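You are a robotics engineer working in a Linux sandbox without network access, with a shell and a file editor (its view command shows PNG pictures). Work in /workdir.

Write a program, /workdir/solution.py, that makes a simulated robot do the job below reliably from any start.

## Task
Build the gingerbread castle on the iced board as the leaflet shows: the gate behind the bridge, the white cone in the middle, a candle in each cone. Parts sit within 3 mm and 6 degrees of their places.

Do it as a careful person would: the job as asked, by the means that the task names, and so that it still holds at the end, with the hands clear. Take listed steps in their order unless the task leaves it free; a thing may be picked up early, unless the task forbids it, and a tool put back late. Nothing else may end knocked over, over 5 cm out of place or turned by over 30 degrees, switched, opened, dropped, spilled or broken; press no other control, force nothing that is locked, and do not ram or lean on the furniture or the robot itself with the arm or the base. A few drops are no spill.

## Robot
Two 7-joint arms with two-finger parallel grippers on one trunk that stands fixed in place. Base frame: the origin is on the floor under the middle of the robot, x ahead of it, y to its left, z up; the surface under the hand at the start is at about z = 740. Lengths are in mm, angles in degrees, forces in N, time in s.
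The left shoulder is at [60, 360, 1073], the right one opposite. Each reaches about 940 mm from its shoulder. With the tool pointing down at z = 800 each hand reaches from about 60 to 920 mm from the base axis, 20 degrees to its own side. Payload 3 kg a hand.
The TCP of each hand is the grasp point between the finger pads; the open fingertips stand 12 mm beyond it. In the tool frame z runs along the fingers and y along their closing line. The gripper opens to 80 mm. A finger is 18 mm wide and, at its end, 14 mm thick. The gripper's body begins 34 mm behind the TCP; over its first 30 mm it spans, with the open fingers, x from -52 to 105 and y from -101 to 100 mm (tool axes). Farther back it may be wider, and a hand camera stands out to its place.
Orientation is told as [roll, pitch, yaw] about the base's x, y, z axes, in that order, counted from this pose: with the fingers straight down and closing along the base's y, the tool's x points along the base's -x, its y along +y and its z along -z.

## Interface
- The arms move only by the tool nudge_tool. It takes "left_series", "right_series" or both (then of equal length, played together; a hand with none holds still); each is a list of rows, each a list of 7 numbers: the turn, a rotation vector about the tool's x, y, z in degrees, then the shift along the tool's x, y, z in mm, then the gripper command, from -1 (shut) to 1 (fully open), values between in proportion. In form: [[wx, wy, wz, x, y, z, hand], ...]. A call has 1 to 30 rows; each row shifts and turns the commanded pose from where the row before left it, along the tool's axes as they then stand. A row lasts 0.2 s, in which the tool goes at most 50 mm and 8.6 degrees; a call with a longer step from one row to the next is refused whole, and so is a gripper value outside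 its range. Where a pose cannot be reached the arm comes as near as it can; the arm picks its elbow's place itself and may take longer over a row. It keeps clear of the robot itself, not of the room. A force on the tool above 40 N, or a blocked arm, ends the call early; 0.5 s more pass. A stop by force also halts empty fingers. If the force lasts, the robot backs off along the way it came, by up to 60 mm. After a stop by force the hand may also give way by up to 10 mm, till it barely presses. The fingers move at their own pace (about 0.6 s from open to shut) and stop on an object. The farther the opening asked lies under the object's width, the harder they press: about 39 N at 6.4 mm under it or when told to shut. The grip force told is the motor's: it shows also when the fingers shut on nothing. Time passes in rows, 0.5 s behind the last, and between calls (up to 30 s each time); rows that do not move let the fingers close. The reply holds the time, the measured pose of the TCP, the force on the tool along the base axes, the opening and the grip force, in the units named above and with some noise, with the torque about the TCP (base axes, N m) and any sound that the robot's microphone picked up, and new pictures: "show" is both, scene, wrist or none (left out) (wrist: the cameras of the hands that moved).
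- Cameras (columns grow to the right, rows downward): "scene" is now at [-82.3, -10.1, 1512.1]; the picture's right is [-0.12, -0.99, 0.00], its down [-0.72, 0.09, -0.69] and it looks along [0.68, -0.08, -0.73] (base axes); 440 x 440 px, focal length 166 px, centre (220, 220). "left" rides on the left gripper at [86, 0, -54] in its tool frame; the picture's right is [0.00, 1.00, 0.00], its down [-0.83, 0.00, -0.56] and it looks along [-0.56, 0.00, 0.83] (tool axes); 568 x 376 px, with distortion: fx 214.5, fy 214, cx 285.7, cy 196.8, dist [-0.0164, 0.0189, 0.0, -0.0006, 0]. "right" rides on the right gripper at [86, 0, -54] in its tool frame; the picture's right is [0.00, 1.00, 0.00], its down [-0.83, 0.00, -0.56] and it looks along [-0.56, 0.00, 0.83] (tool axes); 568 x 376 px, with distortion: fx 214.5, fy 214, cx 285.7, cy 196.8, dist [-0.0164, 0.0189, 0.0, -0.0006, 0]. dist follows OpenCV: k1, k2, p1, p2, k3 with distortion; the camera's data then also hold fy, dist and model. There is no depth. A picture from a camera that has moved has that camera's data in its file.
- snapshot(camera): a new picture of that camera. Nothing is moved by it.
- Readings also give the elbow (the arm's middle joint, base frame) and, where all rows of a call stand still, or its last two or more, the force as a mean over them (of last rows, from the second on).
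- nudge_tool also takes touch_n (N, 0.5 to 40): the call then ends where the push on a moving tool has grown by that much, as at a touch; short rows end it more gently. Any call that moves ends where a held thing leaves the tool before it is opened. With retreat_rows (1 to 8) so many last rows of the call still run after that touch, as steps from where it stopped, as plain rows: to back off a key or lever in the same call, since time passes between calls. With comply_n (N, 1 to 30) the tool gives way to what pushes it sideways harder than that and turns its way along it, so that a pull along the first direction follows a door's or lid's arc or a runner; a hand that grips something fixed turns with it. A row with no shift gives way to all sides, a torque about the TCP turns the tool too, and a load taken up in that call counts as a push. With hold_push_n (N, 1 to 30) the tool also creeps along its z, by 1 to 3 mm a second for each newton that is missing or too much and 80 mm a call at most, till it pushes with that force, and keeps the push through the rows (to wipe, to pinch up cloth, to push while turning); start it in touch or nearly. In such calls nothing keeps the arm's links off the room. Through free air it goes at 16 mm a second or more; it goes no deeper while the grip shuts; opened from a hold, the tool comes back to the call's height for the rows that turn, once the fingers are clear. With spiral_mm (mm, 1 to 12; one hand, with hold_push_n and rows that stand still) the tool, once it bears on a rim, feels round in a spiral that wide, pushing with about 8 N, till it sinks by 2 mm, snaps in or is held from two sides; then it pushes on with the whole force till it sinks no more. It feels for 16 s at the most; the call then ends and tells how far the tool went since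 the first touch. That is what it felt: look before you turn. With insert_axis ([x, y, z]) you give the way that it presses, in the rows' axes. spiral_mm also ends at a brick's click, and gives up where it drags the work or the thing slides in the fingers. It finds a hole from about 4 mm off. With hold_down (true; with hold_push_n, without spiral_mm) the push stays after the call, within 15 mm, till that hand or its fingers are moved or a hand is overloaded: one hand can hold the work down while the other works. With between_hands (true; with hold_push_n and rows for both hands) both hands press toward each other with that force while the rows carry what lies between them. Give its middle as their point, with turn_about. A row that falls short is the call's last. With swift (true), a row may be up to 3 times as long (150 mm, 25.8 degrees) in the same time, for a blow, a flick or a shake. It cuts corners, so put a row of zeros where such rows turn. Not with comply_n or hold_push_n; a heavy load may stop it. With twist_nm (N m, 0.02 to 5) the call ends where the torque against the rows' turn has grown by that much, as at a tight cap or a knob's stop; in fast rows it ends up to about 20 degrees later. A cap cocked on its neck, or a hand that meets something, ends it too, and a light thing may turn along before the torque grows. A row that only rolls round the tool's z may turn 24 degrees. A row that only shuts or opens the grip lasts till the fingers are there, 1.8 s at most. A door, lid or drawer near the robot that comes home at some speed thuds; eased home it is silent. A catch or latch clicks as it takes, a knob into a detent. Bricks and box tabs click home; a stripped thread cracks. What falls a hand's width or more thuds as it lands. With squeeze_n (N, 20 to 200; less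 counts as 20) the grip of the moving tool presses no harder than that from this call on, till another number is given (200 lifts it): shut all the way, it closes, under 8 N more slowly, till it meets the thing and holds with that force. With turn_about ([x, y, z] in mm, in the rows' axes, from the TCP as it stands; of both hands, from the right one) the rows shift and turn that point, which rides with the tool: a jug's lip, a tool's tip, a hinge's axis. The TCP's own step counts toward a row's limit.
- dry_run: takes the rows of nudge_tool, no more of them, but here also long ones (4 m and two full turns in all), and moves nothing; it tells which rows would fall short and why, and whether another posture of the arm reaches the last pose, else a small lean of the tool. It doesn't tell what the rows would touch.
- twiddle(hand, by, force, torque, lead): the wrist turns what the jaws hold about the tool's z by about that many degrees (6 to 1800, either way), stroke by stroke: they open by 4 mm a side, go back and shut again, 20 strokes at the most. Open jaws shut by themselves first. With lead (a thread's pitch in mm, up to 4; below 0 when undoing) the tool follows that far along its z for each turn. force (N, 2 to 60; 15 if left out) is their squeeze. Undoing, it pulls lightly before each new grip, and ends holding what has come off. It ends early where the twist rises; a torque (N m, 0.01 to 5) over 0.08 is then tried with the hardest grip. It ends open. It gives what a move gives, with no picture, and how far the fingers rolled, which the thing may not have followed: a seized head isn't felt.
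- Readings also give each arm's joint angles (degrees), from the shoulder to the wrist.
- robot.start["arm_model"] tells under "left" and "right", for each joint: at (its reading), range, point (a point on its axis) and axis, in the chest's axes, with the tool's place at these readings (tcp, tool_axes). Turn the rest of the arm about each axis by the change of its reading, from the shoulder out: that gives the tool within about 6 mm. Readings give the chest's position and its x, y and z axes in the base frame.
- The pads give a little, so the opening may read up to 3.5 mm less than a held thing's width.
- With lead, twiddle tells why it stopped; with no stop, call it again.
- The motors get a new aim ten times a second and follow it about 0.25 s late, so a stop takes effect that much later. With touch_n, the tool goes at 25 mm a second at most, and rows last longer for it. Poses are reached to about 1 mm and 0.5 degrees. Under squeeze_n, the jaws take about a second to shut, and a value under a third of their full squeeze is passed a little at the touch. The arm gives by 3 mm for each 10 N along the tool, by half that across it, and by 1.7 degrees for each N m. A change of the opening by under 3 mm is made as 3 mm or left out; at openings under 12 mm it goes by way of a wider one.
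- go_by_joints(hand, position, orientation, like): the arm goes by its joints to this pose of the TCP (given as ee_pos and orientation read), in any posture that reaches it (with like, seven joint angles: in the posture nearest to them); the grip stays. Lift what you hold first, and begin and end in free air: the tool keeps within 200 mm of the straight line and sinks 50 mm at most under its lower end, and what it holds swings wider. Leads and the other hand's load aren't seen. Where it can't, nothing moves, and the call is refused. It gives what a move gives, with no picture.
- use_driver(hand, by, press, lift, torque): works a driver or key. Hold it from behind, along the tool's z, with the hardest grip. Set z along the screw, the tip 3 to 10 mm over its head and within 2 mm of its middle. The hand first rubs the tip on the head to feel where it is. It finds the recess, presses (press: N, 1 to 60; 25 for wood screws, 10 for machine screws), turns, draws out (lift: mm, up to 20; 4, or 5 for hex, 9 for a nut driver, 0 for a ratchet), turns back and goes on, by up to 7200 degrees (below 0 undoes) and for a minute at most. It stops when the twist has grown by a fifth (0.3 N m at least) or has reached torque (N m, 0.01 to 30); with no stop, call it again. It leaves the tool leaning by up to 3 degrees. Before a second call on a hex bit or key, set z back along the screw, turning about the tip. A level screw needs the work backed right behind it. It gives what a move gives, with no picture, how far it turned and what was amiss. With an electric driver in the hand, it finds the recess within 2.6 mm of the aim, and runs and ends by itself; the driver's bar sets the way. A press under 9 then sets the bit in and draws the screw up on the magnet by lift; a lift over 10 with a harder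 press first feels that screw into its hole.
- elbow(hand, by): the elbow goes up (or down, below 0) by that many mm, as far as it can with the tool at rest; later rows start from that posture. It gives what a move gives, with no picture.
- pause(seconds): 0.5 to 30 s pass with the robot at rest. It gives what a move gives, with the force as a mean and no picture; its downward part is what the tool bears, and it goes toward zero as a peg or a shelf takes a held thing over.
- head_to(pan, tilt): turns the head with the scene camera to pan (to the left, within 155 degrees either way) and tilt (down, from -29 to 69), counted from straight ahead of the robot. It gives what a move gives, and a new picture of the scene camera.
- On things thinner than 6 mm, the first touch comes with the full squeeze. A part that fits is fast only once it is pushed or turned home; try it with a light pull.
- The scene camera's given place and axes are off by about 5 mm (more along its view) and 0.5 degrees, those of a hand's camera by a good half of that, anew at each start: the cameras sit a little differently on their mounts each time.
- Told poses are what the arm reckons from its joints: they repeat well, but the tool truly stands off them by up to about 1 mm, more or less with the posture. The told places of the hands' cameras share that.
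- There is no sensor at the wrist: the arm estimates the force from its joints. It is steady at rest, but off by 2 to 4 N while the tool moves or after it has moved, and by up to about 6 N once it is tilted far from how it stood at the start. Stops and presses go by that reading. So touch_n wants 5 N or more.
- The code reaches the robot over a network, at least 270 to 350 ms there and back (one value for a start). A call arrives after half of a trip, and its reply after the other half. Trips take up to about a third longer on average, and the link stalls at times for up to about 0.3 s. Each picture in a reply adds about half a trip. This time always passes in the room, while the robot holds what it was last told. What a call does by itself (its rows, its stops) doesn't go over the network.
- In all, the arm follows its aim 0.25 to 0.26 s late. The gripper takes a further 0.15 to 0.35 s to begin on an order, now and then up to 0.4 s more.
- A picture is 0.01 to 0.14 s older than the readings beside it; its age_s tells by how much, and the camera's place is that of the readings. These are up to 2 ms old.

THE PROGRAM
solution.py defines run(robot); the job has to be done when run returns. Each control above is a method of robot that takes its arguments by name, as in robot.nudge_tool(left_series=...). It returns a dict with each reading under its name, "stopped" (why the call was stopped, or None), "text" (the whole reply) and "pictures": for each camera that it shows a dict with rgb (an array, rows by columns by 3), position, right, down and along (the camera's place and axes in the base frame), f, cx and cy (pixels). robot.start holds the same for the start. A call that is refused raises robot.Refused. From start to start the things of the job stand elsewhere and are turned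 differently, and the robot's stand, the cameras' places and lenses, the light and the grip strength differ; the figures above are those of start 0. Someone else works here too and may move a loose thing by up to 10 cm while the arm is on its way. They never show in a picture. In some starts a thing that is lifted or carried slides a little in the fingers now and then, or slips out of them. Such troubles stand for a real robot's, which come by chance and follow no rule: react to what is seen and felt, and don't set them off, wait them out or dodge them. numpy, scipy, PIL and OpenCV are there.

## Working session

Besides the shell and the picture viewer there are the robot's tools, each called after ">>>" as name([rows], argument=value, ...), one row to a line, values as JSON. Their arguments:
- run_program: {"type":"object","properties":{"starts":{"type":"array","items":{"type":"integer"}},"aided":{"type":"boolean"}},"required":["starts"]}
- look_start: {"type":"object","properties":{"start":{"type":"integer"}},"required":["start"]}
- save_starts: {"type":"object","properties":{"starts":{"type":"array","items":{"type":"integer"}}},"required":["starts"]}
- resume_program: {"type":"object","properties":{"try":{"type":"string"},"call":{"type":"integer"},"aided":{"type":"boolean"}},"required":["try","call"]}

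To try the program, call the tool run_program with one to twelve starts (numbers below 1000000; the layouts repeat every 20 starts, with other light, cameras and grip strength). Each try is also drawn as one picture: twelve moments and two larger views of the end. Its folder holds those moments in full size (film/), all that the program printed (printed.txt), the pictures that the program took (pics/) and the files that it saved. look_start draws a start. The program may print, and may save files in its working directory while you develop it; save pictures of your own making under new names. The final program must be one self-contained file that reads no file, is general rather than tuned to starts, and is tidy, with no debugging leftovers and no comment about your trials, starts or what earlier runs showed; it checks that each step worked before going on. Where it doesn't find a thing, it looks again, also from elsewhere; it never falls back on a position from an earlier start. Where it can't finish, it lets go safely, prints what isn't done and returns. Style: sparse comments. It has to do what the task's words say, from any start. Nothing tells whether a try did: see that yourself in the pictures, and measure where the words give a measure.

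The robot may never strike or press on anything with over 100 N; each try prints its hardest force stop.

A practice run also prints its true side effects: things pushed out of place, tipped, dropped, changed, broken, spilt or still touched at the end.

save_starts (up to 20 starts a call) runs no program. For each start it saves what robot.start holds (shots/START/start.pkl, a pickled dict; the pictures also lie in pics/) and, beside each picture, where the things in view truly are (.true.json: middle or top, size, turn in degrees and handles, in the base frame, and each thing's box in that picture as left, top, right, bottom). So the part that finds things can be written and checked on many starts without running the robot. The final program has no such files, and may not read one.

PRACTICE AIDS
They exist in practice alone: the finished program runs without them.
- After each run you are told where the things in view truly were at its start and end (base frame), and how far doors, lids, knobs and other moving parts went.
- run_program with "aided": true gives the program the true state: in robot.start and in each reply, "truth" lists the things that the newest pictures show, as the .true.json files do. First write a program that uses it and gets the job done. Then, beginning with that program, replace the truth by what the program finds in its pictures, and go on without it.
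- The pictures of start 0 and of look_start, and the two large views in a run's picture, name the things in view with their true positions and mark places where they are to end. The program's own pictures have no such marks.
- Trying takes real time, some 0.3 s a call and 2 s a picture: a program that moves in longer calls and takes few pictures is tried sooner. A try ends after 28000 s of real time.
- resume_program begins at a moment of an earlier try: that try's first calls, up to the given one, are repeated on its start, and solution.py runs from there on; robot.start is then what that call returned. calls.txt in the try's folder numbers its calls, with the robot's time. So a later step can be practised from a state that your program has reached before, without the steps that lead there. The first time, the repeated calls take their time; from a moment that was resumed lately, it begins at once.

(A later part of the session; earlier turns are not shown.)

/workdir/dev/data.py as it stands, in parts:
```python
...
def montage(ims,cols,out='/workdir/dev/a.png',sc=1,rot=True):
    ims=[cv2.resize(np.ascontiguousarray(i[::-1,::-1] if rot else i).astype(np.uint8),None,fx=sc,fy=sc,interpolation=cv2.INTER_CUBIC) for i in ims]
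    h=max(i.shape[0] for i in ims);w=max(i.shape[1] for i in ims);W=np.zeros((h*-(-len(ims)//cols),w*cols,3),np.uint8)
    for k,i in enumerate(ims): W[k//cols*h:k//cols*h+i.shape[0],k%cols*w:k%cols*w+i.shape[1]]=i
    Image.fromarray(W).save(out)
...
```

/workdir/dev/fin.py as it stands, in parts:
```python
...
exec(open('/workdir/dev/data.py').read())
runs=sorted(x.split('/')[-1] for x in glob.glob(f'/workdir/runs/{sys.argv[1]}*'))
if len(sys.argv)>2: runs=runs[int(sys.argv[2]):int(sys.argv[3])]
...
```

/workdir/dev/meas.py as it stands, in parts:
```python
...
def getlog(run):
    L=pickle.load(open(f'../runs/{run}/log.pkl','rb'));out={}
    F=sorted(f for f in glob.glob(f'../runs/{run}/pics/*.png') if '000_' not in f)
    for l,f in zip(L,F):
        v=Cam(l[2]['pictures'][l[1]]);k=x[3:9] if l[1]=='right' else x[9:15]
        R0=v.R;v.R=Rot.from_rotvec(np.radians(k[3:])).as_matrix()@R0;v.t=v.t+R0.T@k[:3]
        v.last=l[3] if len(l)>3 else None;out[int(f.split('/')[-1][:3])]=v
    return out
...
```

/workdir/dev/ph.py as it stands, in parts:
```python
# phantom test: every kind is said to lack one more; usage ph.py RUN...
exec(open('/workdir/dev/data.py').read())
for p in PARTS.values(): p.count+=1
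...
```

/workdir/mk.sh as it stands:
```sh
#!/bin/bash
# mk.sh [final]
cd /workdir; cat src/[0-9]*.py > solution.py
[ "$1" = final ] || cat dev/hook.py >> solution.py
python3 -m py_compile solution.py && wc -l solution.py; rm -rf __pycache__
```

```bash
cd /workdir && ./mk.sh final && rm -rf src_v12 && cp -r src src_v12 && cp solution.py final_v12.py; grep -n "open(\|pickle\|truth\|import \|print(" solution.py; awk 'length>120' solution.py | wc -l; grep -n -i "trial\|start " solution.py | cut -c1-140; tail -22 solution.py
```

```text
1833 solution.py
2:import collections
3:import contextlib
4:import dataclasses
5:import functools
6:import itertools
8:import cv2
9:import numpy as np
10:from scipy import ndimage
11:from scipy.spatial.transform import Rotation
1807:                print(f"Setback: {trouble}.")
1823:            print("Not done, not in place:", ", ".join(f"{n} x {kind}" for kind, n in missing.items()))
1825:            print("The castle is built" + (", but its last parts are not checked." if self.unchecked else "."))
0
834:        """Poses on the way from start to goal; at a brisk pace they ease in and out."""
1137:        """Poses from start to goal that keep the hand and its load above all things and off the door."""
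1282:        shape, symmetry, trials, found = SHAPES[kinds[0]], PARTS[kinds[0]].symmetry, [], []
1293:                trials.append((thing, self.settle(space.views, thing)))
1294:        for thing, fit in sorted(trials, key=lambda trial: -trial[1].share):

    def finish(self):
        """Leaves the hands empty and clear, and says what is not done."""
        for setbacks in (2, 4):
            with contextlib.suppress(Trouble):
                self.free_hands(setbacks)
        for arm in self.arms if self.room else ():
            with contextlib.suppress(Trouble):
                self.park(arm)
        missing = collections.Counter(p.kind for p in self.places if not p.thing)
        if missing:
            print("Not done, not in place:", ", ".join(f"{n} x {kind}" for kind, n in missing.items()))
        else:
            print("The castle is built" + (", but its last parts are not checked." if self.unchecked else "."))


def run(robot):
    builder = Builder(robot)
    try:
        builder.build()
    finally:
        builder.finish()
```

>>> run_program(starts=[196,197,198,199,200,201,202,203,204,205,206,207])

```text
start 196: the program ran to its end; ended at 1029 s after 508 calls; force stops 0; side effects: none; picture: runs/036_start196/film.png
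truly, at the start (base frame, mm): iced cake board middle [500.0, 10.0, 749.0], turned -85.0 degrees; big gingerbread tower middle [647.0, 354.0, 800.0], turned -90.0 degrees; grooved gingerbread tower middle [648.0, 444.0, 790.0], turned -90.0 degrees; grooved gingerbread tower middle [647.0, 264.0, 790.0], turned -90.0 degrees; grooved gingerbread tower middle [568.0, 445.0, 790.0], turned 0.0 degrees; grooved gingerbread tower middle [567.0, 265.0, 790.0], turned 90.0 degrees; gingerbread gate panel middle [578.0, -274.0, 777.0], turned -87.0 degrees; gingerbread window panel middle [636.0, -271.0, 777.0], turned -87.0 degrees; gingerbread window panel middle [520.0, -278.0, 777.0], turned -87.0 degrees; gingerbread window panel middle [462.0, -281.0, 777.0], turned -87.0 degrees; pink wafer cone middle [491.0, 445.0, 769.0], turned -90.0 degrees; pink wafer cone middle [490.0, 265.0, 769.0], turned -90.0 degrees; pink wafer cone middle [418.0, 446.0, 769.0], turned -90.0 degrees; pink wafer cone middle [417.0, 356.0, 769.0], turned -90.0 degrees; white wafer cone middle [490.0, 355.0, 769.0], turned -90.0 degrees; chocolate bridge middle [567.0, 355.0, 752.0], turned -90.0 degrees
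truly, at the end (base frame, mm): iced cake board middle [500.0, 10.0, 749.0], turned -85.0 degrees; big gingerbread tower middle [522.0, 12.0, 808.0], turned -175.0 degrees; grooved gingerbread tower middle [578.0, 79.0, 798.0], turned -174.0 degrees; grooved gingerbread tower middle [454.0, 68.0, 798.0], turned -84.0 degrees; grooved gingerbread tower middle [466.0, -56.0, 798.0], turned 5.0 degrees; grooved gingerbread tower middle [590.0, -45.0, 798.0], turned 95.0 degrees; gingerbread gate panel middle [461.0, 6.0, 791.0], turned -85.0 degrees; gingerbread window panel middle [516.0, 74.0, 791.0], turned -175.0 degrees; gingerbread window panel middle [528.0, -50.0, 791.0], turned -175.0 degrees; gingerbread window panel middle [584.0, 17.0, 791.0], turned -84.0 degrees; pink wafer cone middle [466.0, -55.0, 862.0], turned -126.0 degrees; birthday candle middle [579.0, 80.0, 901.0], turned -52.0 degrees; pink wafer cone middle [590.0, -44.0, 862.0], turned -115.0 degrees; birthday candle middle [455.0, 70.0, 901.0], turned -67.0 degrees; pink wafer cone middle [455.0, 69.0, 862.0], turned -130.0 degrees; birthday candle middle [467.0, -56.0, 901.0], turned -66.0 degrees
The castle is built.

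start 197: the program ran to its end; ended at 1048 s after 497 calls; force stops 0; side effects: none; picture: runs/036_start197/film.png
truly, at the start (base frame, mm): iced cake board middle [709.0, -93.0, 749.0], turned -83.0 degrees; big gingerbread tower middle [820.0, 212.0, 800.0], turned -88.0 degrees; grooved gingerbread tower middle [816.0, 302.0, 790.0], turned -88.0 degrees; grooved gingerbread tower middle [824.0, 122.0, 790.0], turned -88.0 degrees; grooved gingerbread tower middle [736.0, 298.0, 790.0], turned 2.0 degrees; grooved gingerbread tower middle [744.0, 118.0, 790.0], turned 92.0 degrees; gingerbread gate panel middle [768.0, -432.0, 777.0], turned -89.0 degrees; gingerbread window panel middle [826.0, -431.0, 777.0], turned -89.0 degrees; gingerbread window panel middle [710.0, -433.0, 777.0], turned -89.0 degrees; gingerbread window panel middle [652.0, -434.0, 777.0], turned -89.0 degrees; pink wafer cone middle [659.0, 295.0, 769.0], turned -88.0 degrees; birthday candle middle [585.0, -355.0, 772.0], turned -89.0 degrees; pink wafer cone middle [667.0, 115.0, 769.0], turned -88.0 degrees; birthday candle middle [586.0, -395.0, 772.0], turned -89.0 degrees; pink wafer cone middle [587.0, 292.0, 769.0], turned -88.0 degrees; birthday candle middle [586.0, -435.0, 772.0], turned -89.0 degrees
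truly, at the end (base frame, mm): iced cake board middle [709.0, -93.0, 749.0], turned -83.0 degrees; big gingerbread tower middle [731.0, -91.0, 808.0], turned -82.0 degrees; grooved gingerbread tower middle [662.0, -37.0, 798.0], turned -82.0 degrees; grooved gingerbread tower middle [784.0, -20.0, 798.0], turned -172.0 degrees; grooved gingerbread tower middle [677.0, -161.0, 798.0], turned 7.0 degrees; grooved gingerbread tower middle [800.0, -144.0, 798.0], turned 98.0 degrees; gingerbread gate panel middle [669.0, -98.0, 791.0], turned -83.0 degrees; gingerbread window panel middle [723.0, -28.0, 791.0], turned -173.0 degrees; gingerbread window panel middle [792.0, -83.0, 791.0], turned -83.0 degrees; gingerbread window panel middle [740.0, -151.0, 791.0], turned -172.0 degrees; pink wafer cone middle [678.0, -161.0, 862.0], turned -80.0 degrees; birthday candle middle [800.0, -143.0, 901.0], turned -65.0 degrees; pink wafer cone middle [800.0, -144.0, 862.0], turned -125.0 degrees; birthday candle middle [677.0, -161.0, 901.0], turned -65.0 degrees; pink wafer cone middle [662.0, -37.0, 862.0], turned -36.0 degrees; birthday candle middle [662.0, -37.0, 901.0], turned -67.0 degrees
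The castle is built.

start 198: the program ran to its end; ended at 1019 s after 498 calls; force stops 0; side effects: none; picture: runs/036_start198/film.png
truly, at the start (base frame, mm): iced cake board middle [629.0, -83.0, 749.0], turned -79.0 degrees; big gingerbread tower middle [721.0, 230.0, 800.0], turned -84.0 degrees; grooved gingerbread tower middle [712.0, 320.0, 790.0], turned -84.0 degrees; grooved gingerbread tower middle [731.0, 141.0, 790.0], turned -84.0 degrees; grooved gingerbread tower middle [633.0, 311.0, 790.0], turned 6.0 degrees; grooved gingerbread tower middle [651.0, 132.0, 790.0], turned 96.0 degrees; gingerbread gate panel middle [679.0, -370.0, 777.0], turned -91.0 degrees; gingerbread window panel middle [737.0, -371.0, 777.0], turned -91.0 degrees; gingerbread window panel middle [621.0, -369.0, 777.0], turned -91.0 degrees; gingerbread window panel middle [563.0, -367.0, 777.0], turned -91.0 degrees; pink wafer cone middle [556.0, 304.0, 769.0], turned -84.0 degrees; pink wafer cone middle [575.0, 124.0, 769.0], turned -84.0 degrees; pink wafer cone middle [483.0, 296.0, 769.0], turned -84.0 degrees; pink wafer cone middle [493.0, 206.0, 769.0], turned -84.0 degrees; white wafer cone middle [565.0, 214.0, 769.0], turned -84.0 degrees; chocolate bridge middle [642.0, 222.0, 752.0], turned -84.0 degrees
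truly, at the end (base frame, mm): iced cake board middle [629.0, -83.0, 749.0], turned -79.0 degrees; big gingerbread tower middle [651.0, -78.0, 808.0], turned -79.0 degrees; grooved gingerbread tower middle [701.0, -5.0, 798.0], turned -169.0 degrees; grooved gingerbread tower middle [578.0, -30.0, 798.0], turned -79.0 degrees; grooved gingerbread tower middle [602.0, -151.0, 798.0], turned 11.0 degrees; grooved gingerbread tower middle [724.0, -128.0, 798.0], turned 101.0 degrees; gingerbread gate panel middle [590.0, -90.0, 791.0], turned -79.0 degrees; gingerbread window panel middle [640.0, -18.0, 791.0], turned -169.0 degrees; gingerbread window panel middle [663.0, -140.0, 791.0], turned -169.0 degrees; gingerbread window panel middle [713.0, -66.0, 791.0], turned -79.0 degrees; pink wafer cone middle [602.0, -151.0, 862.0], turned -133.0 degrees; birthday candle middle [724.0, -128.0, 901.0], turned -79.0 degrees; pink wafer cone middle [724.0, -128.0, 862.0], turned -103.0 degrees; birthday candle middle [579.0, -29.0, 901.0], turned -66.0 degrees; pink wafer cone middle [578.0, -29.0, 862.0], turned -132.0 degrees; birthday candle middle [701.0, -6.0, 901.0], turned -66.0 degrees
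The castle is built.

start 199: the program ran to its end; ended at 1110 s after 532 calls; force stops 0; side effects: none; picture: runs/036_start199/film.png
truly, at the start (base frame, mm): iced cake board middle [613.0, 76.0, 749.0], turned -103.0 degrees; big gingerbread tower middle [734.0, 398.0, 800.0], turned -88.0 degrees; grooved gingerbread tower middle [731.0, 488.0, 790.0], turned -88.0 degrees; grooved gingerbread tower middle [737.0, 308.0, 790.0], turned -88.0 degrees; grooved gingerbread tower middle [651.0, 485.0, 790.0], turned 2.0 degrees; grooved gingerbread tower middle [657.0, 305.0, 790.0], turned 92.0 degrees; gingerbread gate panel middle [689.0, -236.0, 777.0], turned -94.0 degrees; gingerbread window panel middle [747.0, -240.0, 777.0], turned -94.0 degrees; gingerbread window panel middle [632.0, -232.0, 777.0], turned -94.0 degrees; gingerbread window panel middle [574.0, -228.0, 777.0], turned -94.0 degrees; pink wafer cone middle [574.0, 483.0, 769.0], turned -88.0 degrees; birthday candle middle [514.0, -143.0, 772.0], turned -94.0 degrees; pink wafer cone middle [580.0, 303.0, 769.0], turned -88.0 degrees; birthday candle middle [511.0, -183.0, 772.0], turned -94.0 degrees; pink wafer cone middle [501.0, 480.0, 769.0], turned -88.0 degrees; birthday candle middle [508.0, -223.0, 772.0], turned -94.0 degrees
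truly, at the end (base frame, mm): iced cake board middle [613.0, 76.0, 749.0], turned -103.0 degrees; big gingerbread tower middle [634.0, 71.0, 808.0], turned 167.0 degrees; grooved gingerbread tower middle [560.0, 25.0, 798.0], turned -13.0 degrees; grooved gingerbread tower middle [709.0, 118.0, 798.0], turned 167.0 degrees; grooved gingerbread tower middle [587.0, 145.0, 798.0], turned -103.0 degrees; grooved gingerbread tower middle [681.0, -3.0, 798.0], turned 77.0 degrees; gingerbread gate panel middle [573.0, 86.0, 791.0], turned -103.0 degrees; gingerbread window panel middle [620.0, 10.0, 791.0], turned -13.0 degrees; gingerbread window panel middle [647.0, 132.0, 791.0], turned -13.0 degrees; gingerbread window panel middle [695.0, 58.0, 791.0], turned -103.0 degrees; pink wafer cone middle [588.0, 146.0, 862.0], turned -40.0 degrees; birthday candle middle [709.0, 118.0, 901.0], turned -78.0 degrees; pink wafer cone middle [709.0, 118.0, 862.0], turned -101.0 degrees; birthday candle middle [588.0, 146.0, 901.0], turned -78.0 degrees; pink wafer cone middle [560.0, 24.0, 862.0], turned -103.0 degrees; birthday candle middle [681.0, -3.0, 901.0], turned -79.0 degrees
Setback: the left arm was stopped: stopped in row 5 (left hand): the held thing left the tool; the commanded pose is now the measured one.
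The castle is built.

start 200: the program ran to its end; ended at 1024 s after 498 calls; force stops 0; side effects: none; picture: runs/036_start200/film.png
truly, at the start (base frame, mm): iced cake board middle [608.0, -86.0, 749.0], turned -85.0 degrees; big gingerbread tower middle [736.0, 219.0, 800.0], turned -93.0 degrees; grooved gingerbread tower middle [740.0, 309.0, 790.0], turned -93.0 degrees; grooved gingerbread tower middle [732.0, 129.0, 790.0], turned -93.0 degrees; grooved gingerbread tower middle [660.0, 312.0, 790.0], turned -3.0 degrees; grooved gingerbread tower middle [652.0, 133.0, 790.0], turned 87.0 degrees; gingerbread gate panel middle [685.0, -400.0, 777.0], turned -95.0 degrees; gingerbread window panel middle [743.0, -406.0, 777.0], turned -95.0 degrees; gingerbread window panel middle [628.0, -395.0, 777.0], turned -95.0 degrees; gingerbread window panel middle [570.0, -390.0, 777.0], turned -95.0 degrees; pink wafer cone middle [583.0, 316.0, 769.0], turned -93.0 degrees; birthday candle middle [512.0, -304.0, 772.0], turned -95.0 degrees; pink wafer cone middle [575.0, 136.0, 769.0], turned -93.0 degrees; birthday candle middle [508.0, -344.0, 772.0], turned -95.0 degrees; pink wafer cone middle [510.0, 319.0, 769.0], turned -93.0 degrees; birthday candle middle [504.0, -384.0, 772.0], turned -95.0 degrees
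truly, at the end (base frame, mm): iced cake board middle [608.0, -85.0, 749.0], turned -85.0 degrees; big gingerbread tower middle [630.0, -83.0, 808.0], turned -85.0 degrees; grooved gingerbread tower middle [687.0, -16.0, 798.0], turned -175.0 degrees; grooved gingerbread tower middle [563.0, -27.0, 798.0], turned -85.0 degrees; grooved gingerbread tower middle [574.0, -151.0, 798.0], turned 5.0 degrees; grooved gingerbread tower middle [697.0, -140.0, 798.0], turned 95.0 degrees; gingerbread gate panel middle [568.0, -89.0, 791.0], turned -86.0 degrees; gingerbread window panel middle [625.0, -21.0, 791.0], turned -175.0 degrees; gingerbread window panel middle [635.0, -146.0, 791.0], turned -175.0 degrees; gingerbread window panel middle [692.0, -79.0, 791.0], turned -86.0 degrees; pink wafer cone middle [574.0, -150.0, 862.0], turned -118.0 degrees; pink wafer cone middle [696.0, -140.0, 862.0], turned -118.0 degrees; birthday candle middle [562.0, -26.0, 901.0], turned -63.0 degrees; pink wafer cone middle [562.0, -26.0, 862.0], turned 152.0 degrees; birthday candle middle [696.0, -140.0, 901.0], turned -78.0 degrees; pink wafer cone middle [687.0, -17.0, 862.0], turned -44.0 degrees
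The castle is built.

start 201: the program ran to its end; ended at 1092 s after 526 calls; force stops 0; side effects: none; picture: runs/036_start201/film.png
truly, at the start (base frame, mm): iced cake board middle [601.0, -133.0, 749.0], turned -100.0 degrees; big gingerbread tower middle [674.0, 157.0, 800.0], turned -97.0 degrees; grooved gingerbread tower middle [686.0, 246.0, 790.0], turned -97.0 degrees; grooved gingerbread tower middle [663.0, 67.0, 790.0], turned -97.0 degrees; grooved gingerbread tower middle [606.0, 256.0, 790.0], turned -7.0 degrees; grooved gingerbread tower middle [583.0, 78.0, 790.0], turned 83.0 degrees; gingerbread gate panel middle [625.0, -442.0, 777.0], turned -91.0 degrees; gingerbread window panel middle [683.0, -443.0, 777.0], turned -91.0 degrees; gingerbread window panel middle [567.0, -441.0, 777.0], turned -91.0 degrees; gingerbread window panel middle [509.0, -439.0, 777.0], turned -91.0 degrees; pink wafer cone middle [530.0, 266.0, 769.0], turned -97.0 degrees; pink wafer cone middle [507.0, 87.0, 769.0], turned -97.0 degrees; pink wafer cone middle [457.0, 275.0, 769.0], turned -97.0 degrees; pink wafer cone middle [446.0, 186.0, 769.0], turned -97.0 degrees; white wafer cone middle [518.0, 177.0, 769.0], turned -97.0 degrees; chocolate bridge middle [595.0, 167.0, 752.0], turned -97.0 degrees
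truly, at the end (base frame, mm): iced cake board middle [601.0, -133.0, 749.0], turned -100.0 degrees; big gingerbread tower middle [623.0, -136.0, 808.0], turned -100.0 degrees; grooved gingerbread tower middle [551.0, -187.0, 798.0], turned -10.0 degrees; grooved gingerbread tower middle [696.0, -86.0, 798.0], turned 170.0 degrees; grooved gingerbread tower middle [573.0, -65.0, 798.0], turned -100.0 degrees; grooved gingerbread tower middle [674.0, -209.0, 798.0], turned 80.0 degrees; gingerbread gate panel middle [562.0, -127.0, 791.0], turned -100.0 degrees; gingerbread window panel middle [684.0, -149.0, 791.0], turned -100.0 degrees; gingerbread window panel middle [634.0, -75.0, 791.0], turned 170.0 degrees; gingerbread window panel middle [612.0, -198.0, 791.0], turned 170.0 degrees; pink wafer cone middle [573.0, -64.0, 862.0], turned -72.0 degrees; birthday candle middle [695.0, -87.0, 901.0], turned -73.0 degrees; pink wafer cone middle [695.0, -86.0, 862.0], turned -123.0 degrees; birthday candle middle [673.0, -209.0, 901.0], turned -72.0 degrees; pink wafer cone middle [551.0, -186.0, 862.0], turned 163.0 degrees; pink wafer cone middle [673.0, -209.0, 862.0], turned -154.0 degrees
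Setback: the pink cone is not where it was.
The castle is built.

start 202: the program ran to its end; ended at 1116 s after 555 calls; force stops 0; side effects: none; picture: runs/036_start202/film.png
truly, at the start (base frame, mm): iced cake board middle [648.0, -26.0, 749.0], turned -94.0 degrees; big gingerbread tower middle [725.0, 267.0, 800.0], turned -93.0 degrees; grooved gingerbread tower middle [729.0, 356.0, 790.0], turned -93.0 degrees; grooved gingerbread tower middle [720.0, 177.0, 790.0], turned -93.0 degrees; grooved gingerbread tower middle [649.0, 360.0, 790.0], turned -3.0 degrees; grooved gingerbread tower middle [641.0, 180.0, 790.0], turned 87.0 degrees; gingerbread gate panel middle [663.0, -311.0, 777.0], turned -90.0 degrees; gingerbread window panel middle [721.0, -310.0, 777.0], turned -90.0 degrees; gingerbread window panel middle [605.0, -311.0, 777.0], turned -90.0 degrees; gingerbread window panel middle [547.0, -312.0, 777.0], turned -90.0 degrees; pink wafer cone middle [572.0, 364.0, 769.0], turned -93.0 degrees; pink wafer cone middle [564.0, 184.0, 769.0], turned -93.0 degrees; pink wafer cone middle [499.0, 367.0, 769.0], turned -93.0 degrees; pink wafer cone middle [495.0, 277.0, 769.0], turned -93.0 degrees; white wafer cone middle [568.0, 274.0, 769.0], turned -93.0 degrees; chocolate bridge middle [645.0, 270.0, 752.0], turned -93.0 degrees
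truly, at the end (base frame, mm): iced cake board middle [649.0, -26.0, 749.0], turned -94.0 degrees; big gingerbread tower middle [670.0, -28.0, 808.0], turned -94.0 degrees; grooved gingerbread tower middle [737.0, 29.0, 798.0], turned 176.0 degrees; grooved gingerbread tower middle [613.0, 38.0, 798.0], turned -94.0 degrees; grooved gingerbread tower middle [604.0, -86.0, 798.0], turned -4.0 degrees; grooved gingerbread tower middle [728.0, -94.0, 798.0], turned 85.0 degrees; gingerbread gate panel middle [609.0, -24.0, 791.0], turned -94.0 degrees; gingerbread window panel middle [666.0, -89.0, 791.0], turned 176.0 degrees; gingerbread window panel middle [674.0, 34.0, 791.0], turned 176.0 degrees; gingerbread window panel middle [732.0, -33.0, 791.0], turned -94.0 degrees; pink wafer cone middle [613.0, 38.0, 862.0], turned -112.0 degrees; birthday candle middle [737.0, 29.0, 901.0], turned -50.0 degrees; pink wafer cone middle [737.0, 30.0, 862.0], turned -97.0 degrees; birthday candle middle [614.0, 38.0, 901.0], turned -60.0 degrees; pink wafer cone middle [604.0, -85.0, 862.0], turned -126.0 degrees; birthday candle middle [671.0, -28.0, 921.0], turned -64.0 degrees
Setback: the pink cone is not where it was.
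The castle is built.

start 203: the program ran to its end; ended at 1038 s after 517 calls; force stops 0; side effects: none; picture: runs/036_start203/film.png
truly, at the start (base frame, mm): iced cake board middle [612.0, -91.0, 749.0], turned -170.0 degrees; big gingerbread tower middle [678.0, 227.0, 800.0], turned -87.0 degrees; grooved gingerbread tower middle [674.0, 316.0, 790.0], turned -87.0 degrees; grooved gingerbread tower middle [682.0, 137.0, 790.0], turned -87.0 degrees; grooved gingerbread tower middle [594.0, 313.0, 790.0], turned 3.0 degrees; grooved gingerbread tower middle [602.0, 133.0, 790.0], turned 93.0 degrees; gingerbread gate panel middle [626.0, -425.0, 777.0], turned -98.0 degrees; gingerbread window panel middle [684.0, -433.0, 777.0], turned -98.0 degrees; gingerbread window panel middle [569.0, -417.0, 777.0], turned -98.0 degrees; gingerbread window panel middle [511.0, -409.0, 777.0], turned -98.0 degrees; pink wafer cone middle [517.0, 309.0, 769.0], turned -87.0 degrees; pink wafer cone middle [525.0, 129.0, 769.0], turned -87.0 degrees; pink wafer cone middle [444.0, 306.0, 769.0], turned -87.0 degrees; pink wafer cone middle [448.0, 216.0, 769.0], turned -87.0 degrees; white wafer cone middle [521.0, 219.0, 769.0], turned -87.0 degrees; chocolate bridge middle [598.0, 223.0, 752.0], turned -87.0 degrees
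truly, at the end (base frame, mm): iced cake board middle [612.0, -91.0, 749.0], turned -170.0 degrees; big gingerbread tower middle [616.0, -113.0, 808.0], turned -81.0 degrees; grooved gingerbread tower middle [667.0, -41.0, 798.0], turned -170.0 degrees; grooved gingerbread tower middle [545.0, -62.0, 798.0], turned -80.0 degrees; grooved gingerbread tower middle [565.0, -184.0, 798.0], turned 10.0 degrees; grooved gingerbread tower middle [688.0, -164.0, 798.0], turned 99.0 degrees; gingerbread gate panel middle [607.0, -52.0, 791.0], turned -170.0 degrees; gingerbread window panel middle [555.0, -123.0, 791.0], turned -81.0 degrees; gingerbread window panel middle [626.0, -173.0, 791.0], turned -170.0 degrees; gingerbread window panel middle [677.0, -102.0, 791.0], turned -81.0 degrees; pink wafer cone middle [667.0, -41.0, 862.0], turned -48.0 degrees; birthday candle middle [545.0, -62.0, 901.0], turned -76.0 degrees; pink wafer cone middle [687.0, -164.0, 862.0], turned -108.0 degrees; birthday candle middle [687.0, -164.0, 901.0], turned -77.0 degrees; pink wafer cone middle [545.0, -62.0, 862.0], turned 145.0 degrees; birthday candle middle [616.0, -113.0, 921.0], turned -76.0 degrees
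Setback: the pink cone is not where it was.
The castle is built.

start 204: the program ran to its end; ended at 998 s after 507 calls; force stops 0; side effects: none; picture: runs/036_start204/film.png
truly, at the start (base frame, mm): iced cake board middle [627.0, -92.0, 749.0], turned -83.0 degrees; big gingerbread tower middle [732.0, 243.0, 800.0], turned -93.0 degrees; grooved gingerbread tower middle [737.0, 333.0, 790.0], turned -93.0 degrees; grooved gingerbread tower middle [727.0, 153.0, 790.0], turned -93.0 degrees; grooved gingerbread tower middle [657.0, 338.0, 790.0], turned -3.0 degrees; grooved gingerbread tower middle [647.0, 158.0, 790.0], turned 87.0 degrees; gingerbread gate panel middle [671.0, -378.0, 777.0], turned -89.0 degrees; gingerbread window panel middle [729.0, -377.0, 777.0], turned -89.0 degrees; gingerbread window panel middle [613.0, -379.0, 777.0], turned -89.0 degrees; gingerbread window panel middle [555.0, -380.0, 777.0], turned -89.0 degrees; pink wafer cone middle [580.0, 342.0, 769.0], turned -93.0 degrees; birthday candle middle [487.0, -301.0, 772.0], turned -89.0 degrees; pink wafer cone middle [570.0, 162.0, 769.0], turned -93.0 degrees; birthday candle middle [488.0, -341.0, 772.0], turned -89.0 degrees; pink wafer cone middle [507.0, 346.0, 769.0], turned -93.0 degrees; birthday candle middle [489.0, -381.0, 772.0], turned -89.0 degrees
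truly, at the end (base frame, mm): iced cake board middle [627.0, -92.0, 749.0], turned -83.0 degrees; big gingerbread tower middle [648.0, -90.0, 808.0], turned -83.0 degrees; grooved gingerbread tower middle [702.0, -20.0, 798.0], turned -173.0 degrees; grooved gingerbread tower middle [579.0, -35.0, 798.0], turned -83.0 degrees; grooved gingerbread tower middle [594.0, -159.0, 798.0], turned 8.0 degrees; grooved gingerbread tower middle [717.0, -143.0, 798.0], turned 97.0 degrees; gingerbread gate panel middle [586.0, -96.0, 791.0], turned -83.0 degrees; gingerbread window panel middle [710.0, -82.0, 791.0], turned -83.0 degrees; gingerbread window panel middle [657.0, -150.0, 791.0], turned -173.0 degrees; gingerbread window panel middle [641.0, -28.0, 791.0], turned -173.0 degrees; pink wafer cone middle [594.0, -159.0, 862.0], turned -41.0 degrees; birthday candle middle [580.0, -36.0, 901.0], turned -65.0 degrees; pink wafer cone middle [718.0, -144.0, 862.0], turned -126.0 degrees; birthday candle middle [594.0, -159.0, 901.0], turned -67.0 degrees; pink wafer cone middle [579.0, -35.0, 862.0], turned -130.0 degrees; birthday candle middle [703.0, -21.0, 901.0], turned -67.0 degrees
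The castle is built.

start 205: the program ran to its end; ended at 1145 s after 550 calls; force stops 0; side effects: none; picture: runs/036_start205/film.png
truly, at the start (base frame, mm): iced cake board middle [616.0, -130.0, 749.0], turned -84.0 degrees; big gingerbread tower middle [725.0, 188.0, 800.0], turned -83.0 degrees; grooved gingerbread tower middle [714.0, 278.0, 790.0], turned -83.0 degrees; grooved gingerbread tower middle [735.0, 99.0, 790.0], turned -83.0 degrees; grooved gingerbread tower middle [635.0, 268.0, 790.0], turned 7.0 degrees; grooved gingerbread tower middle [656.0, 90.0, 790.0], turned 97.0 degrees; gingerbread gate panel middle [691.0, -430.0, 777.0], turned -88.0 degrees; gingerbread window panel middle [749.0, -429.0, 777.0], turned -88.0 degrees; gingerbread window panel middle [633.0, -432.0, 777.0], turned -88.0 degrees; gingerbread window panel middle [575.0, -434.0, 777.0], turned -88.0 degrees; pink wafer cone middle [558.0, 259.0, 769.0], turned -83.0 degrees; birthday candle middle [506.0, -356.0, 772.0], turned -88.0 degrees; pink wafer cone middle [579.0, 81.0, 769.0], turned -83.0 degrees; birthday candle middle [508.0, -396.0, 772.0], turned -88.0 degrees; pink wafer cone middle [486.0, 251.0, 769.0], turned -83.0 degrees; birthday candle middle [509.0, -436.0, 772.0], turned -88.0 degrees
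truly, at the end (base frame, mm): iced cake board middle [616.0, -130.0, 749.0], turned -84.0 degrees; big gingerbread tower middle [638.0, -127.0, 808.0], turned -84.0 degrees; grooved gingerbread tower middle [693.0, -59.0, 798.0], turned -175.0 degrees; grooved gingerbread tower middle [569.0, -72.0, 798.0], turned -84.0 degrees; grooved gingerbread tower middle [583.0, -195.0, 798.0], turned 6.0 degrees; grooved gingerbread tower middle [706.0, -182.0, 798.0], turned 96.0 degrees; gingerbread gate panel middle [575.0, -135.0, 791.0], turned -84.0 degrees; gingerbread window panel middle [698.0, -120.0, 791.0], turned -84.0 degrees; gingerbread window panel middle [644.0, -188.0, 791.0], turned -174.0 degrees; gingerbread window panel middle [631.0, -66.0, 791.0], turned -174.0 degrees; pink wafer cone middle [693.0, -59.0, 862.0], turned -44.0 degrees; birthday candle middle [582.0, -196.0, 901.0], turned -67.0 degrees; pink wafer cone middle [706.0, -181.0, 862.0], turned -103.0 degrees; birthday candle middle [570.0, -71.0, 901.0], turned -52.0 degrees; pink wafer cone middle [569.0, -72.0, 862.0], turned -32.0 degrees; birthday candle middle [706.0, -182.0, 901.0], turned -67.0 degrees
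Setback: the pink cone is not where it was.
Setback: the candle has slipped out of the hand.
Setback: the candle lies the other way round.
The castle is built.

start 206: the program ran to its end; ended at 1030 s after 507 calls; force stops 0; side effects: none; picture: runs/036_start206/film.png
truly, at the start (base frame, mm): iced cake board middle [548.0, -28.0, 749.0], turned -105.0 degrees; big gingerbread tower middle [637.0, 297.0, 800.0], turned -87.0 degrees; grooved gingerbread tower middle [631.0, 387.0, 790.0], turned -87.0 degrees; grooved gingerbread tower middle [642.0, 207.0, 790.0], turned -87.0 degrees; grooved gingerbread tower middle [552.0, 382.0, 790.0], turned 3.0 degrees; grooved gingerbread tower middle [562.0, 202.0, 790.0], turned 93.0 degrees; gingerbread gate panel middle [594.0, -412.0, 777.0], turned -93.0 degrees; gingerbread window panel middle [651.0, -415.0, 777.0], turned -93.0 degrees; gingerbread window panel middle [536.0, -409.0, 777.0], turned -93.0 degrees; gingerbread window panel middle [478.0, -407.0, 777.0], turned -93.0 degrees; pink wafer cone middle [475.0, 378.0, 769.0], turned -87.0 degrees; pink wafer cone middle [486.0, 198.0, 769.0], turned -87.0 degrees; pink wafer cone middle [402.0, 373.0, 769.0], turned -87.0 degrees; pink wafer cone middle [407.0, 283.0, 769.0], turned -87.0 degrees; white wafer cone middle [480.0, 288.0, 769.0], turned -87.0 degrees; chocolate bridge middle [557.0, 292.0, 752.0], turned -87.0 degrees
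truly, at the end (base frame, mm): iced cake board middle [547.0, -28.0, 749.0], turned -105.0 degrees; big gingerbread tower middle [568.0, -33.0, 808.0], turned -104.0 degrees; grooved gingerbread tower middle [645.0, 11.0, 798.0], turned 166.0 degrees; grooved gingerbread tower middle [525.0, 42.0, 798.0], turned -103.0 degrees; grooved gingerbread tower middle [493.0, -77.0, 798.0], turned -15.0 degrees; grooved gingerbread tower middle [614.0, -109.0, 798.0], turned 75.0 degrees; gingerbread gate panel middle [510.0, -18.0, 791.0], turned -105.0 degrees; gingerbread window panel middle [629.0, -49.0, 791.0], turned -104.0 degrees; gingerbread window panel middle [584.0, 27.0, 791.0], turned -15.0 degrees; gingerbread window panel middle [552.0, -93.0, 791.0], turned 165.0 degrees; pink wafer cone middle [524.0, 43.0, 862.0], turned -40.0 degrees; pink wafer cone middle [644.0, 11.0, 862.0], turned -121.0 degrees; birthday candle middle [525.0, 43.0, 901.0], turned -48.0 degrees; pink wafer cone middle [493.0, -77.0, 862.0], turned 135.0 degrees; birthday candle middle [569.0, -32.0, 921.0], turned -71.0 degrees; pink wafer cone middle [613.0, -108.0, 862.0], turned -146.0 degrees
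The castle is built.

start 207: the program ran to its end; ended at 1061 s after 502 calls; force stops 0; side effects: none; picture: runs/036_start207/film.png
truly, at the start (base frame, mm): iced cake board middle [595.0, -95.0, 749.0], turned -92.0 degrees; big gingerbread tower middle [664.0, 235.0, 800.0], turned -90.0 degrees; grooved gingerbread tower middle [664.0, 325.0, 790.0], turned -90.0 degrees; grooved gingerbread tower middle [663.0, 145.0, 790.0], turned -90.0 degrees; grooved gingerbread tower middle [584.0, 326.0, 790.0], turned 0.0 degrees; grooved gingerbread tower middle [583.0, 146.0, 790.0], turned 90.0 degrees; gingerbread gate panel middle [648.0, -419.0, 777.0], turned -91.0 degrees; gingerbread window panel middle [706.0, -421.0, 777.0], turned -91.0 degrees; gingerbread window panel middle [590.0, -418.0, 777.0], turned -91.0 degrees; gingerbread window panel middle [532.0, -417.0, 777.0], turned -91.0 degrees; pink wafer cone middle [507.0, 326.0, 769.0], turned -90.0 degrees; birthday candle middle [467.0, -336.0, 772.0], turned -91.0 degrees; pink wafer cone middle [506.0, 146.0, 769.0], turned -90.0 degrees; birthday candle middle [466.0, -376.0, 772.0], turned -91.0 degrees; pink wafer cone middle [434.0, 327.0, 769.0], turned -90.0 degrees; birthday candle middle [466.0, -416.0, 772.0], turned -91.0 degrees
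truly, at the end (base frame, mm): iced cake board middle [595.0, -95.0, 749.0], turned -92.0 degrees; big gingerbread tower middle [617.0, -95.0, 808.0], turned -92.0 degrees; grooved gingerbread tower middle [681.0, -36.0, 798.0], turned 178.0 degrees; grooved gingerbread tower middle [558.0, -32.0, 798.0], turned -92.0 degrees; grooved gingerbread tower middle [552.0, -155.0, 798.0], turned -2.0 degrees; grooved gingerbread tower middle [676.0, -160.0, 798.0], turned 87.0 degrees; gingerbread gate panel middle [556.0, -93.0, 791.0], turned -93.0 degrees; gingerbread window panel middle [678.0, -98.0, 791.0], turned -92.0 degrees; gingerbread window panel middle [620.0, -34.0, 791.0], turned 178.0 degrees; gingerbread window panel middle [614.0, -156.0, 791.0], turned 178.0 degrees; pink wafer cone middle [558.0, -31.0, 862.0], turned -108.0 degrees; birthday candle middle [558.0, -31.0, 901.0], turned -63.0 degrees; pink wafer cone middle [682.0, -35.0, 862.0], turned -108.0 degrees; birthday candle middle [682.0, -35.0, 901.0], turned -63.0 degrees; pink wafer cone middle [553.0, -155.0, 862.0], turned -138.0 degrees; birthday candle middle [677.0, -161.0, 901.0], turned -79.0 degrees
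The castle is built.
```

```bash
cd /workdir; ls runs/036_start205/pics | tail -6; ls runs/036_start205/pics | wc -l; cat runs/036_start205/pics/$(ls runs/036_start205/pics | grep json | tail -1)
```

```text
603_right.json
603_right.png
605_right.json
605_right.png
608_right.json
608_right.png
292
{"position": [555.3, -51.7, 1055.4], "right": [0.6823, 0.7311, 0.002], "down": [0.6663, -0.623, 0.4099], "along": [0.3009, -0.2783, -0.9122], "f": 214.5, "cx": 285.7, "cy": 196.8, "fy": 214.0, "dist": [-0.0164, 0.0189, 0.0, -0.0006, 0], "model": "radial", "age_s": 0.132}
```

View /workdir/runs/036_start205/film.png

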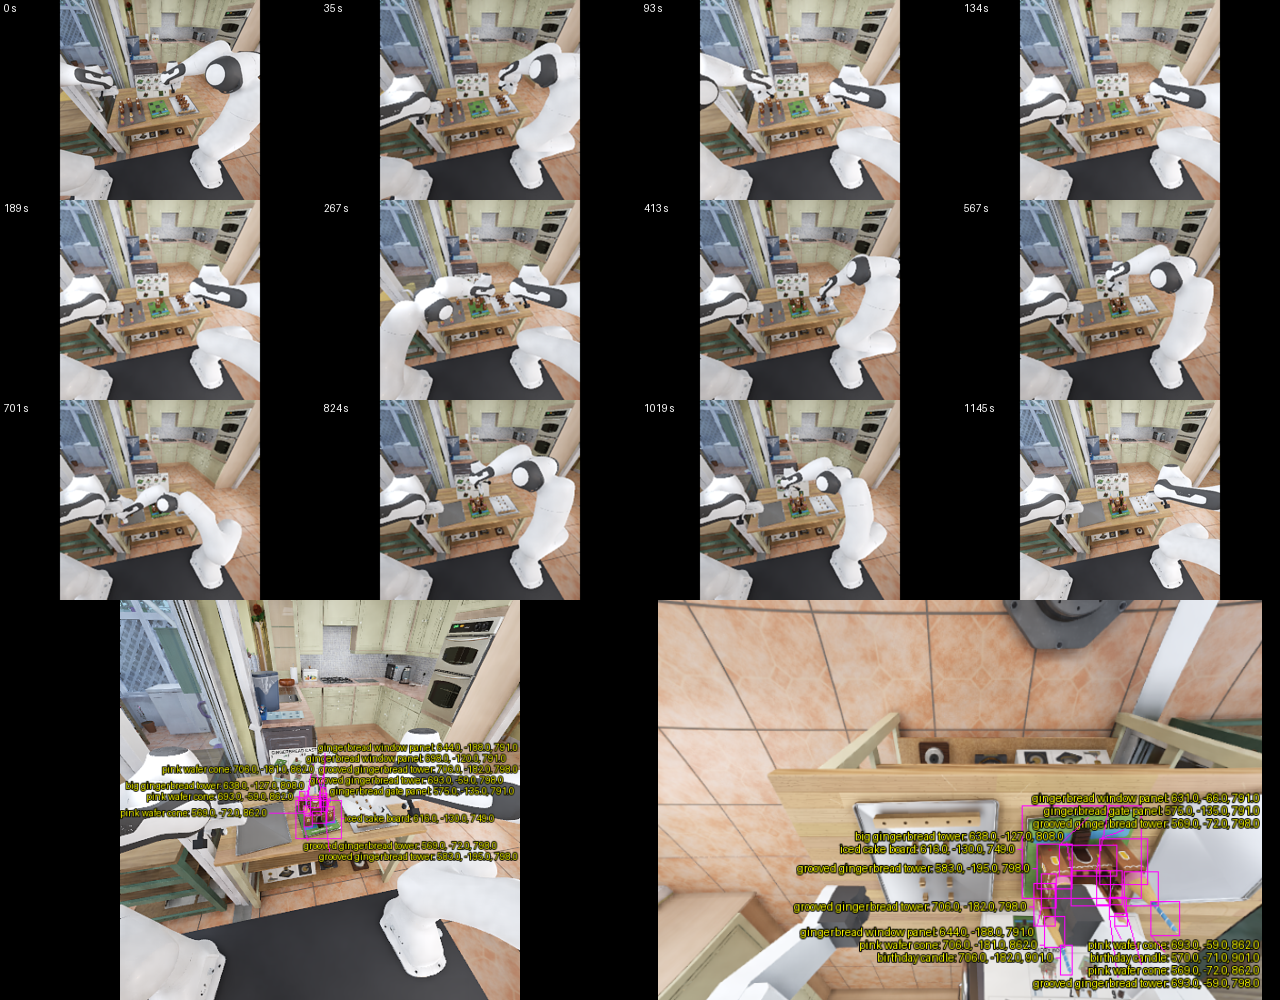

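```bash
cd /workdir && cat > dev/fin2.py <<'EOF'
# last hand pictures of hook-less runs: fin2.py PREFIX
exec(open('/workdir/dev/data.py').read())
runs=sorted(glob.glob(f'/workdir/runs/{sys.argv[1]}*'))
for part in range(0,len(runs),6):
    ims=[]
    for run in runs[part:part+6]:
        for f in sorted(glob.glob(run+'/pics/*.png'))[-3:-1]:
            im=np.array(Image.open(f).convert('RGB'))[::-1,::-1][30:290,150:420]
            im=cv2.resize(np.ascontiguousarray(im),None,fx=1.35,fy=1.35,interpolation=cv2.INTER_CUBIC);cv2.putText(im,run[-3:],(4,16),0,.55,(255,255,0),2);ims.append(im)
    montage(ims,4,out=f'/workdir/dev/a{part//6+1}.png',rot=False)
EOF
python3 dev/fin2.py 036
```

```text
(no output)
```

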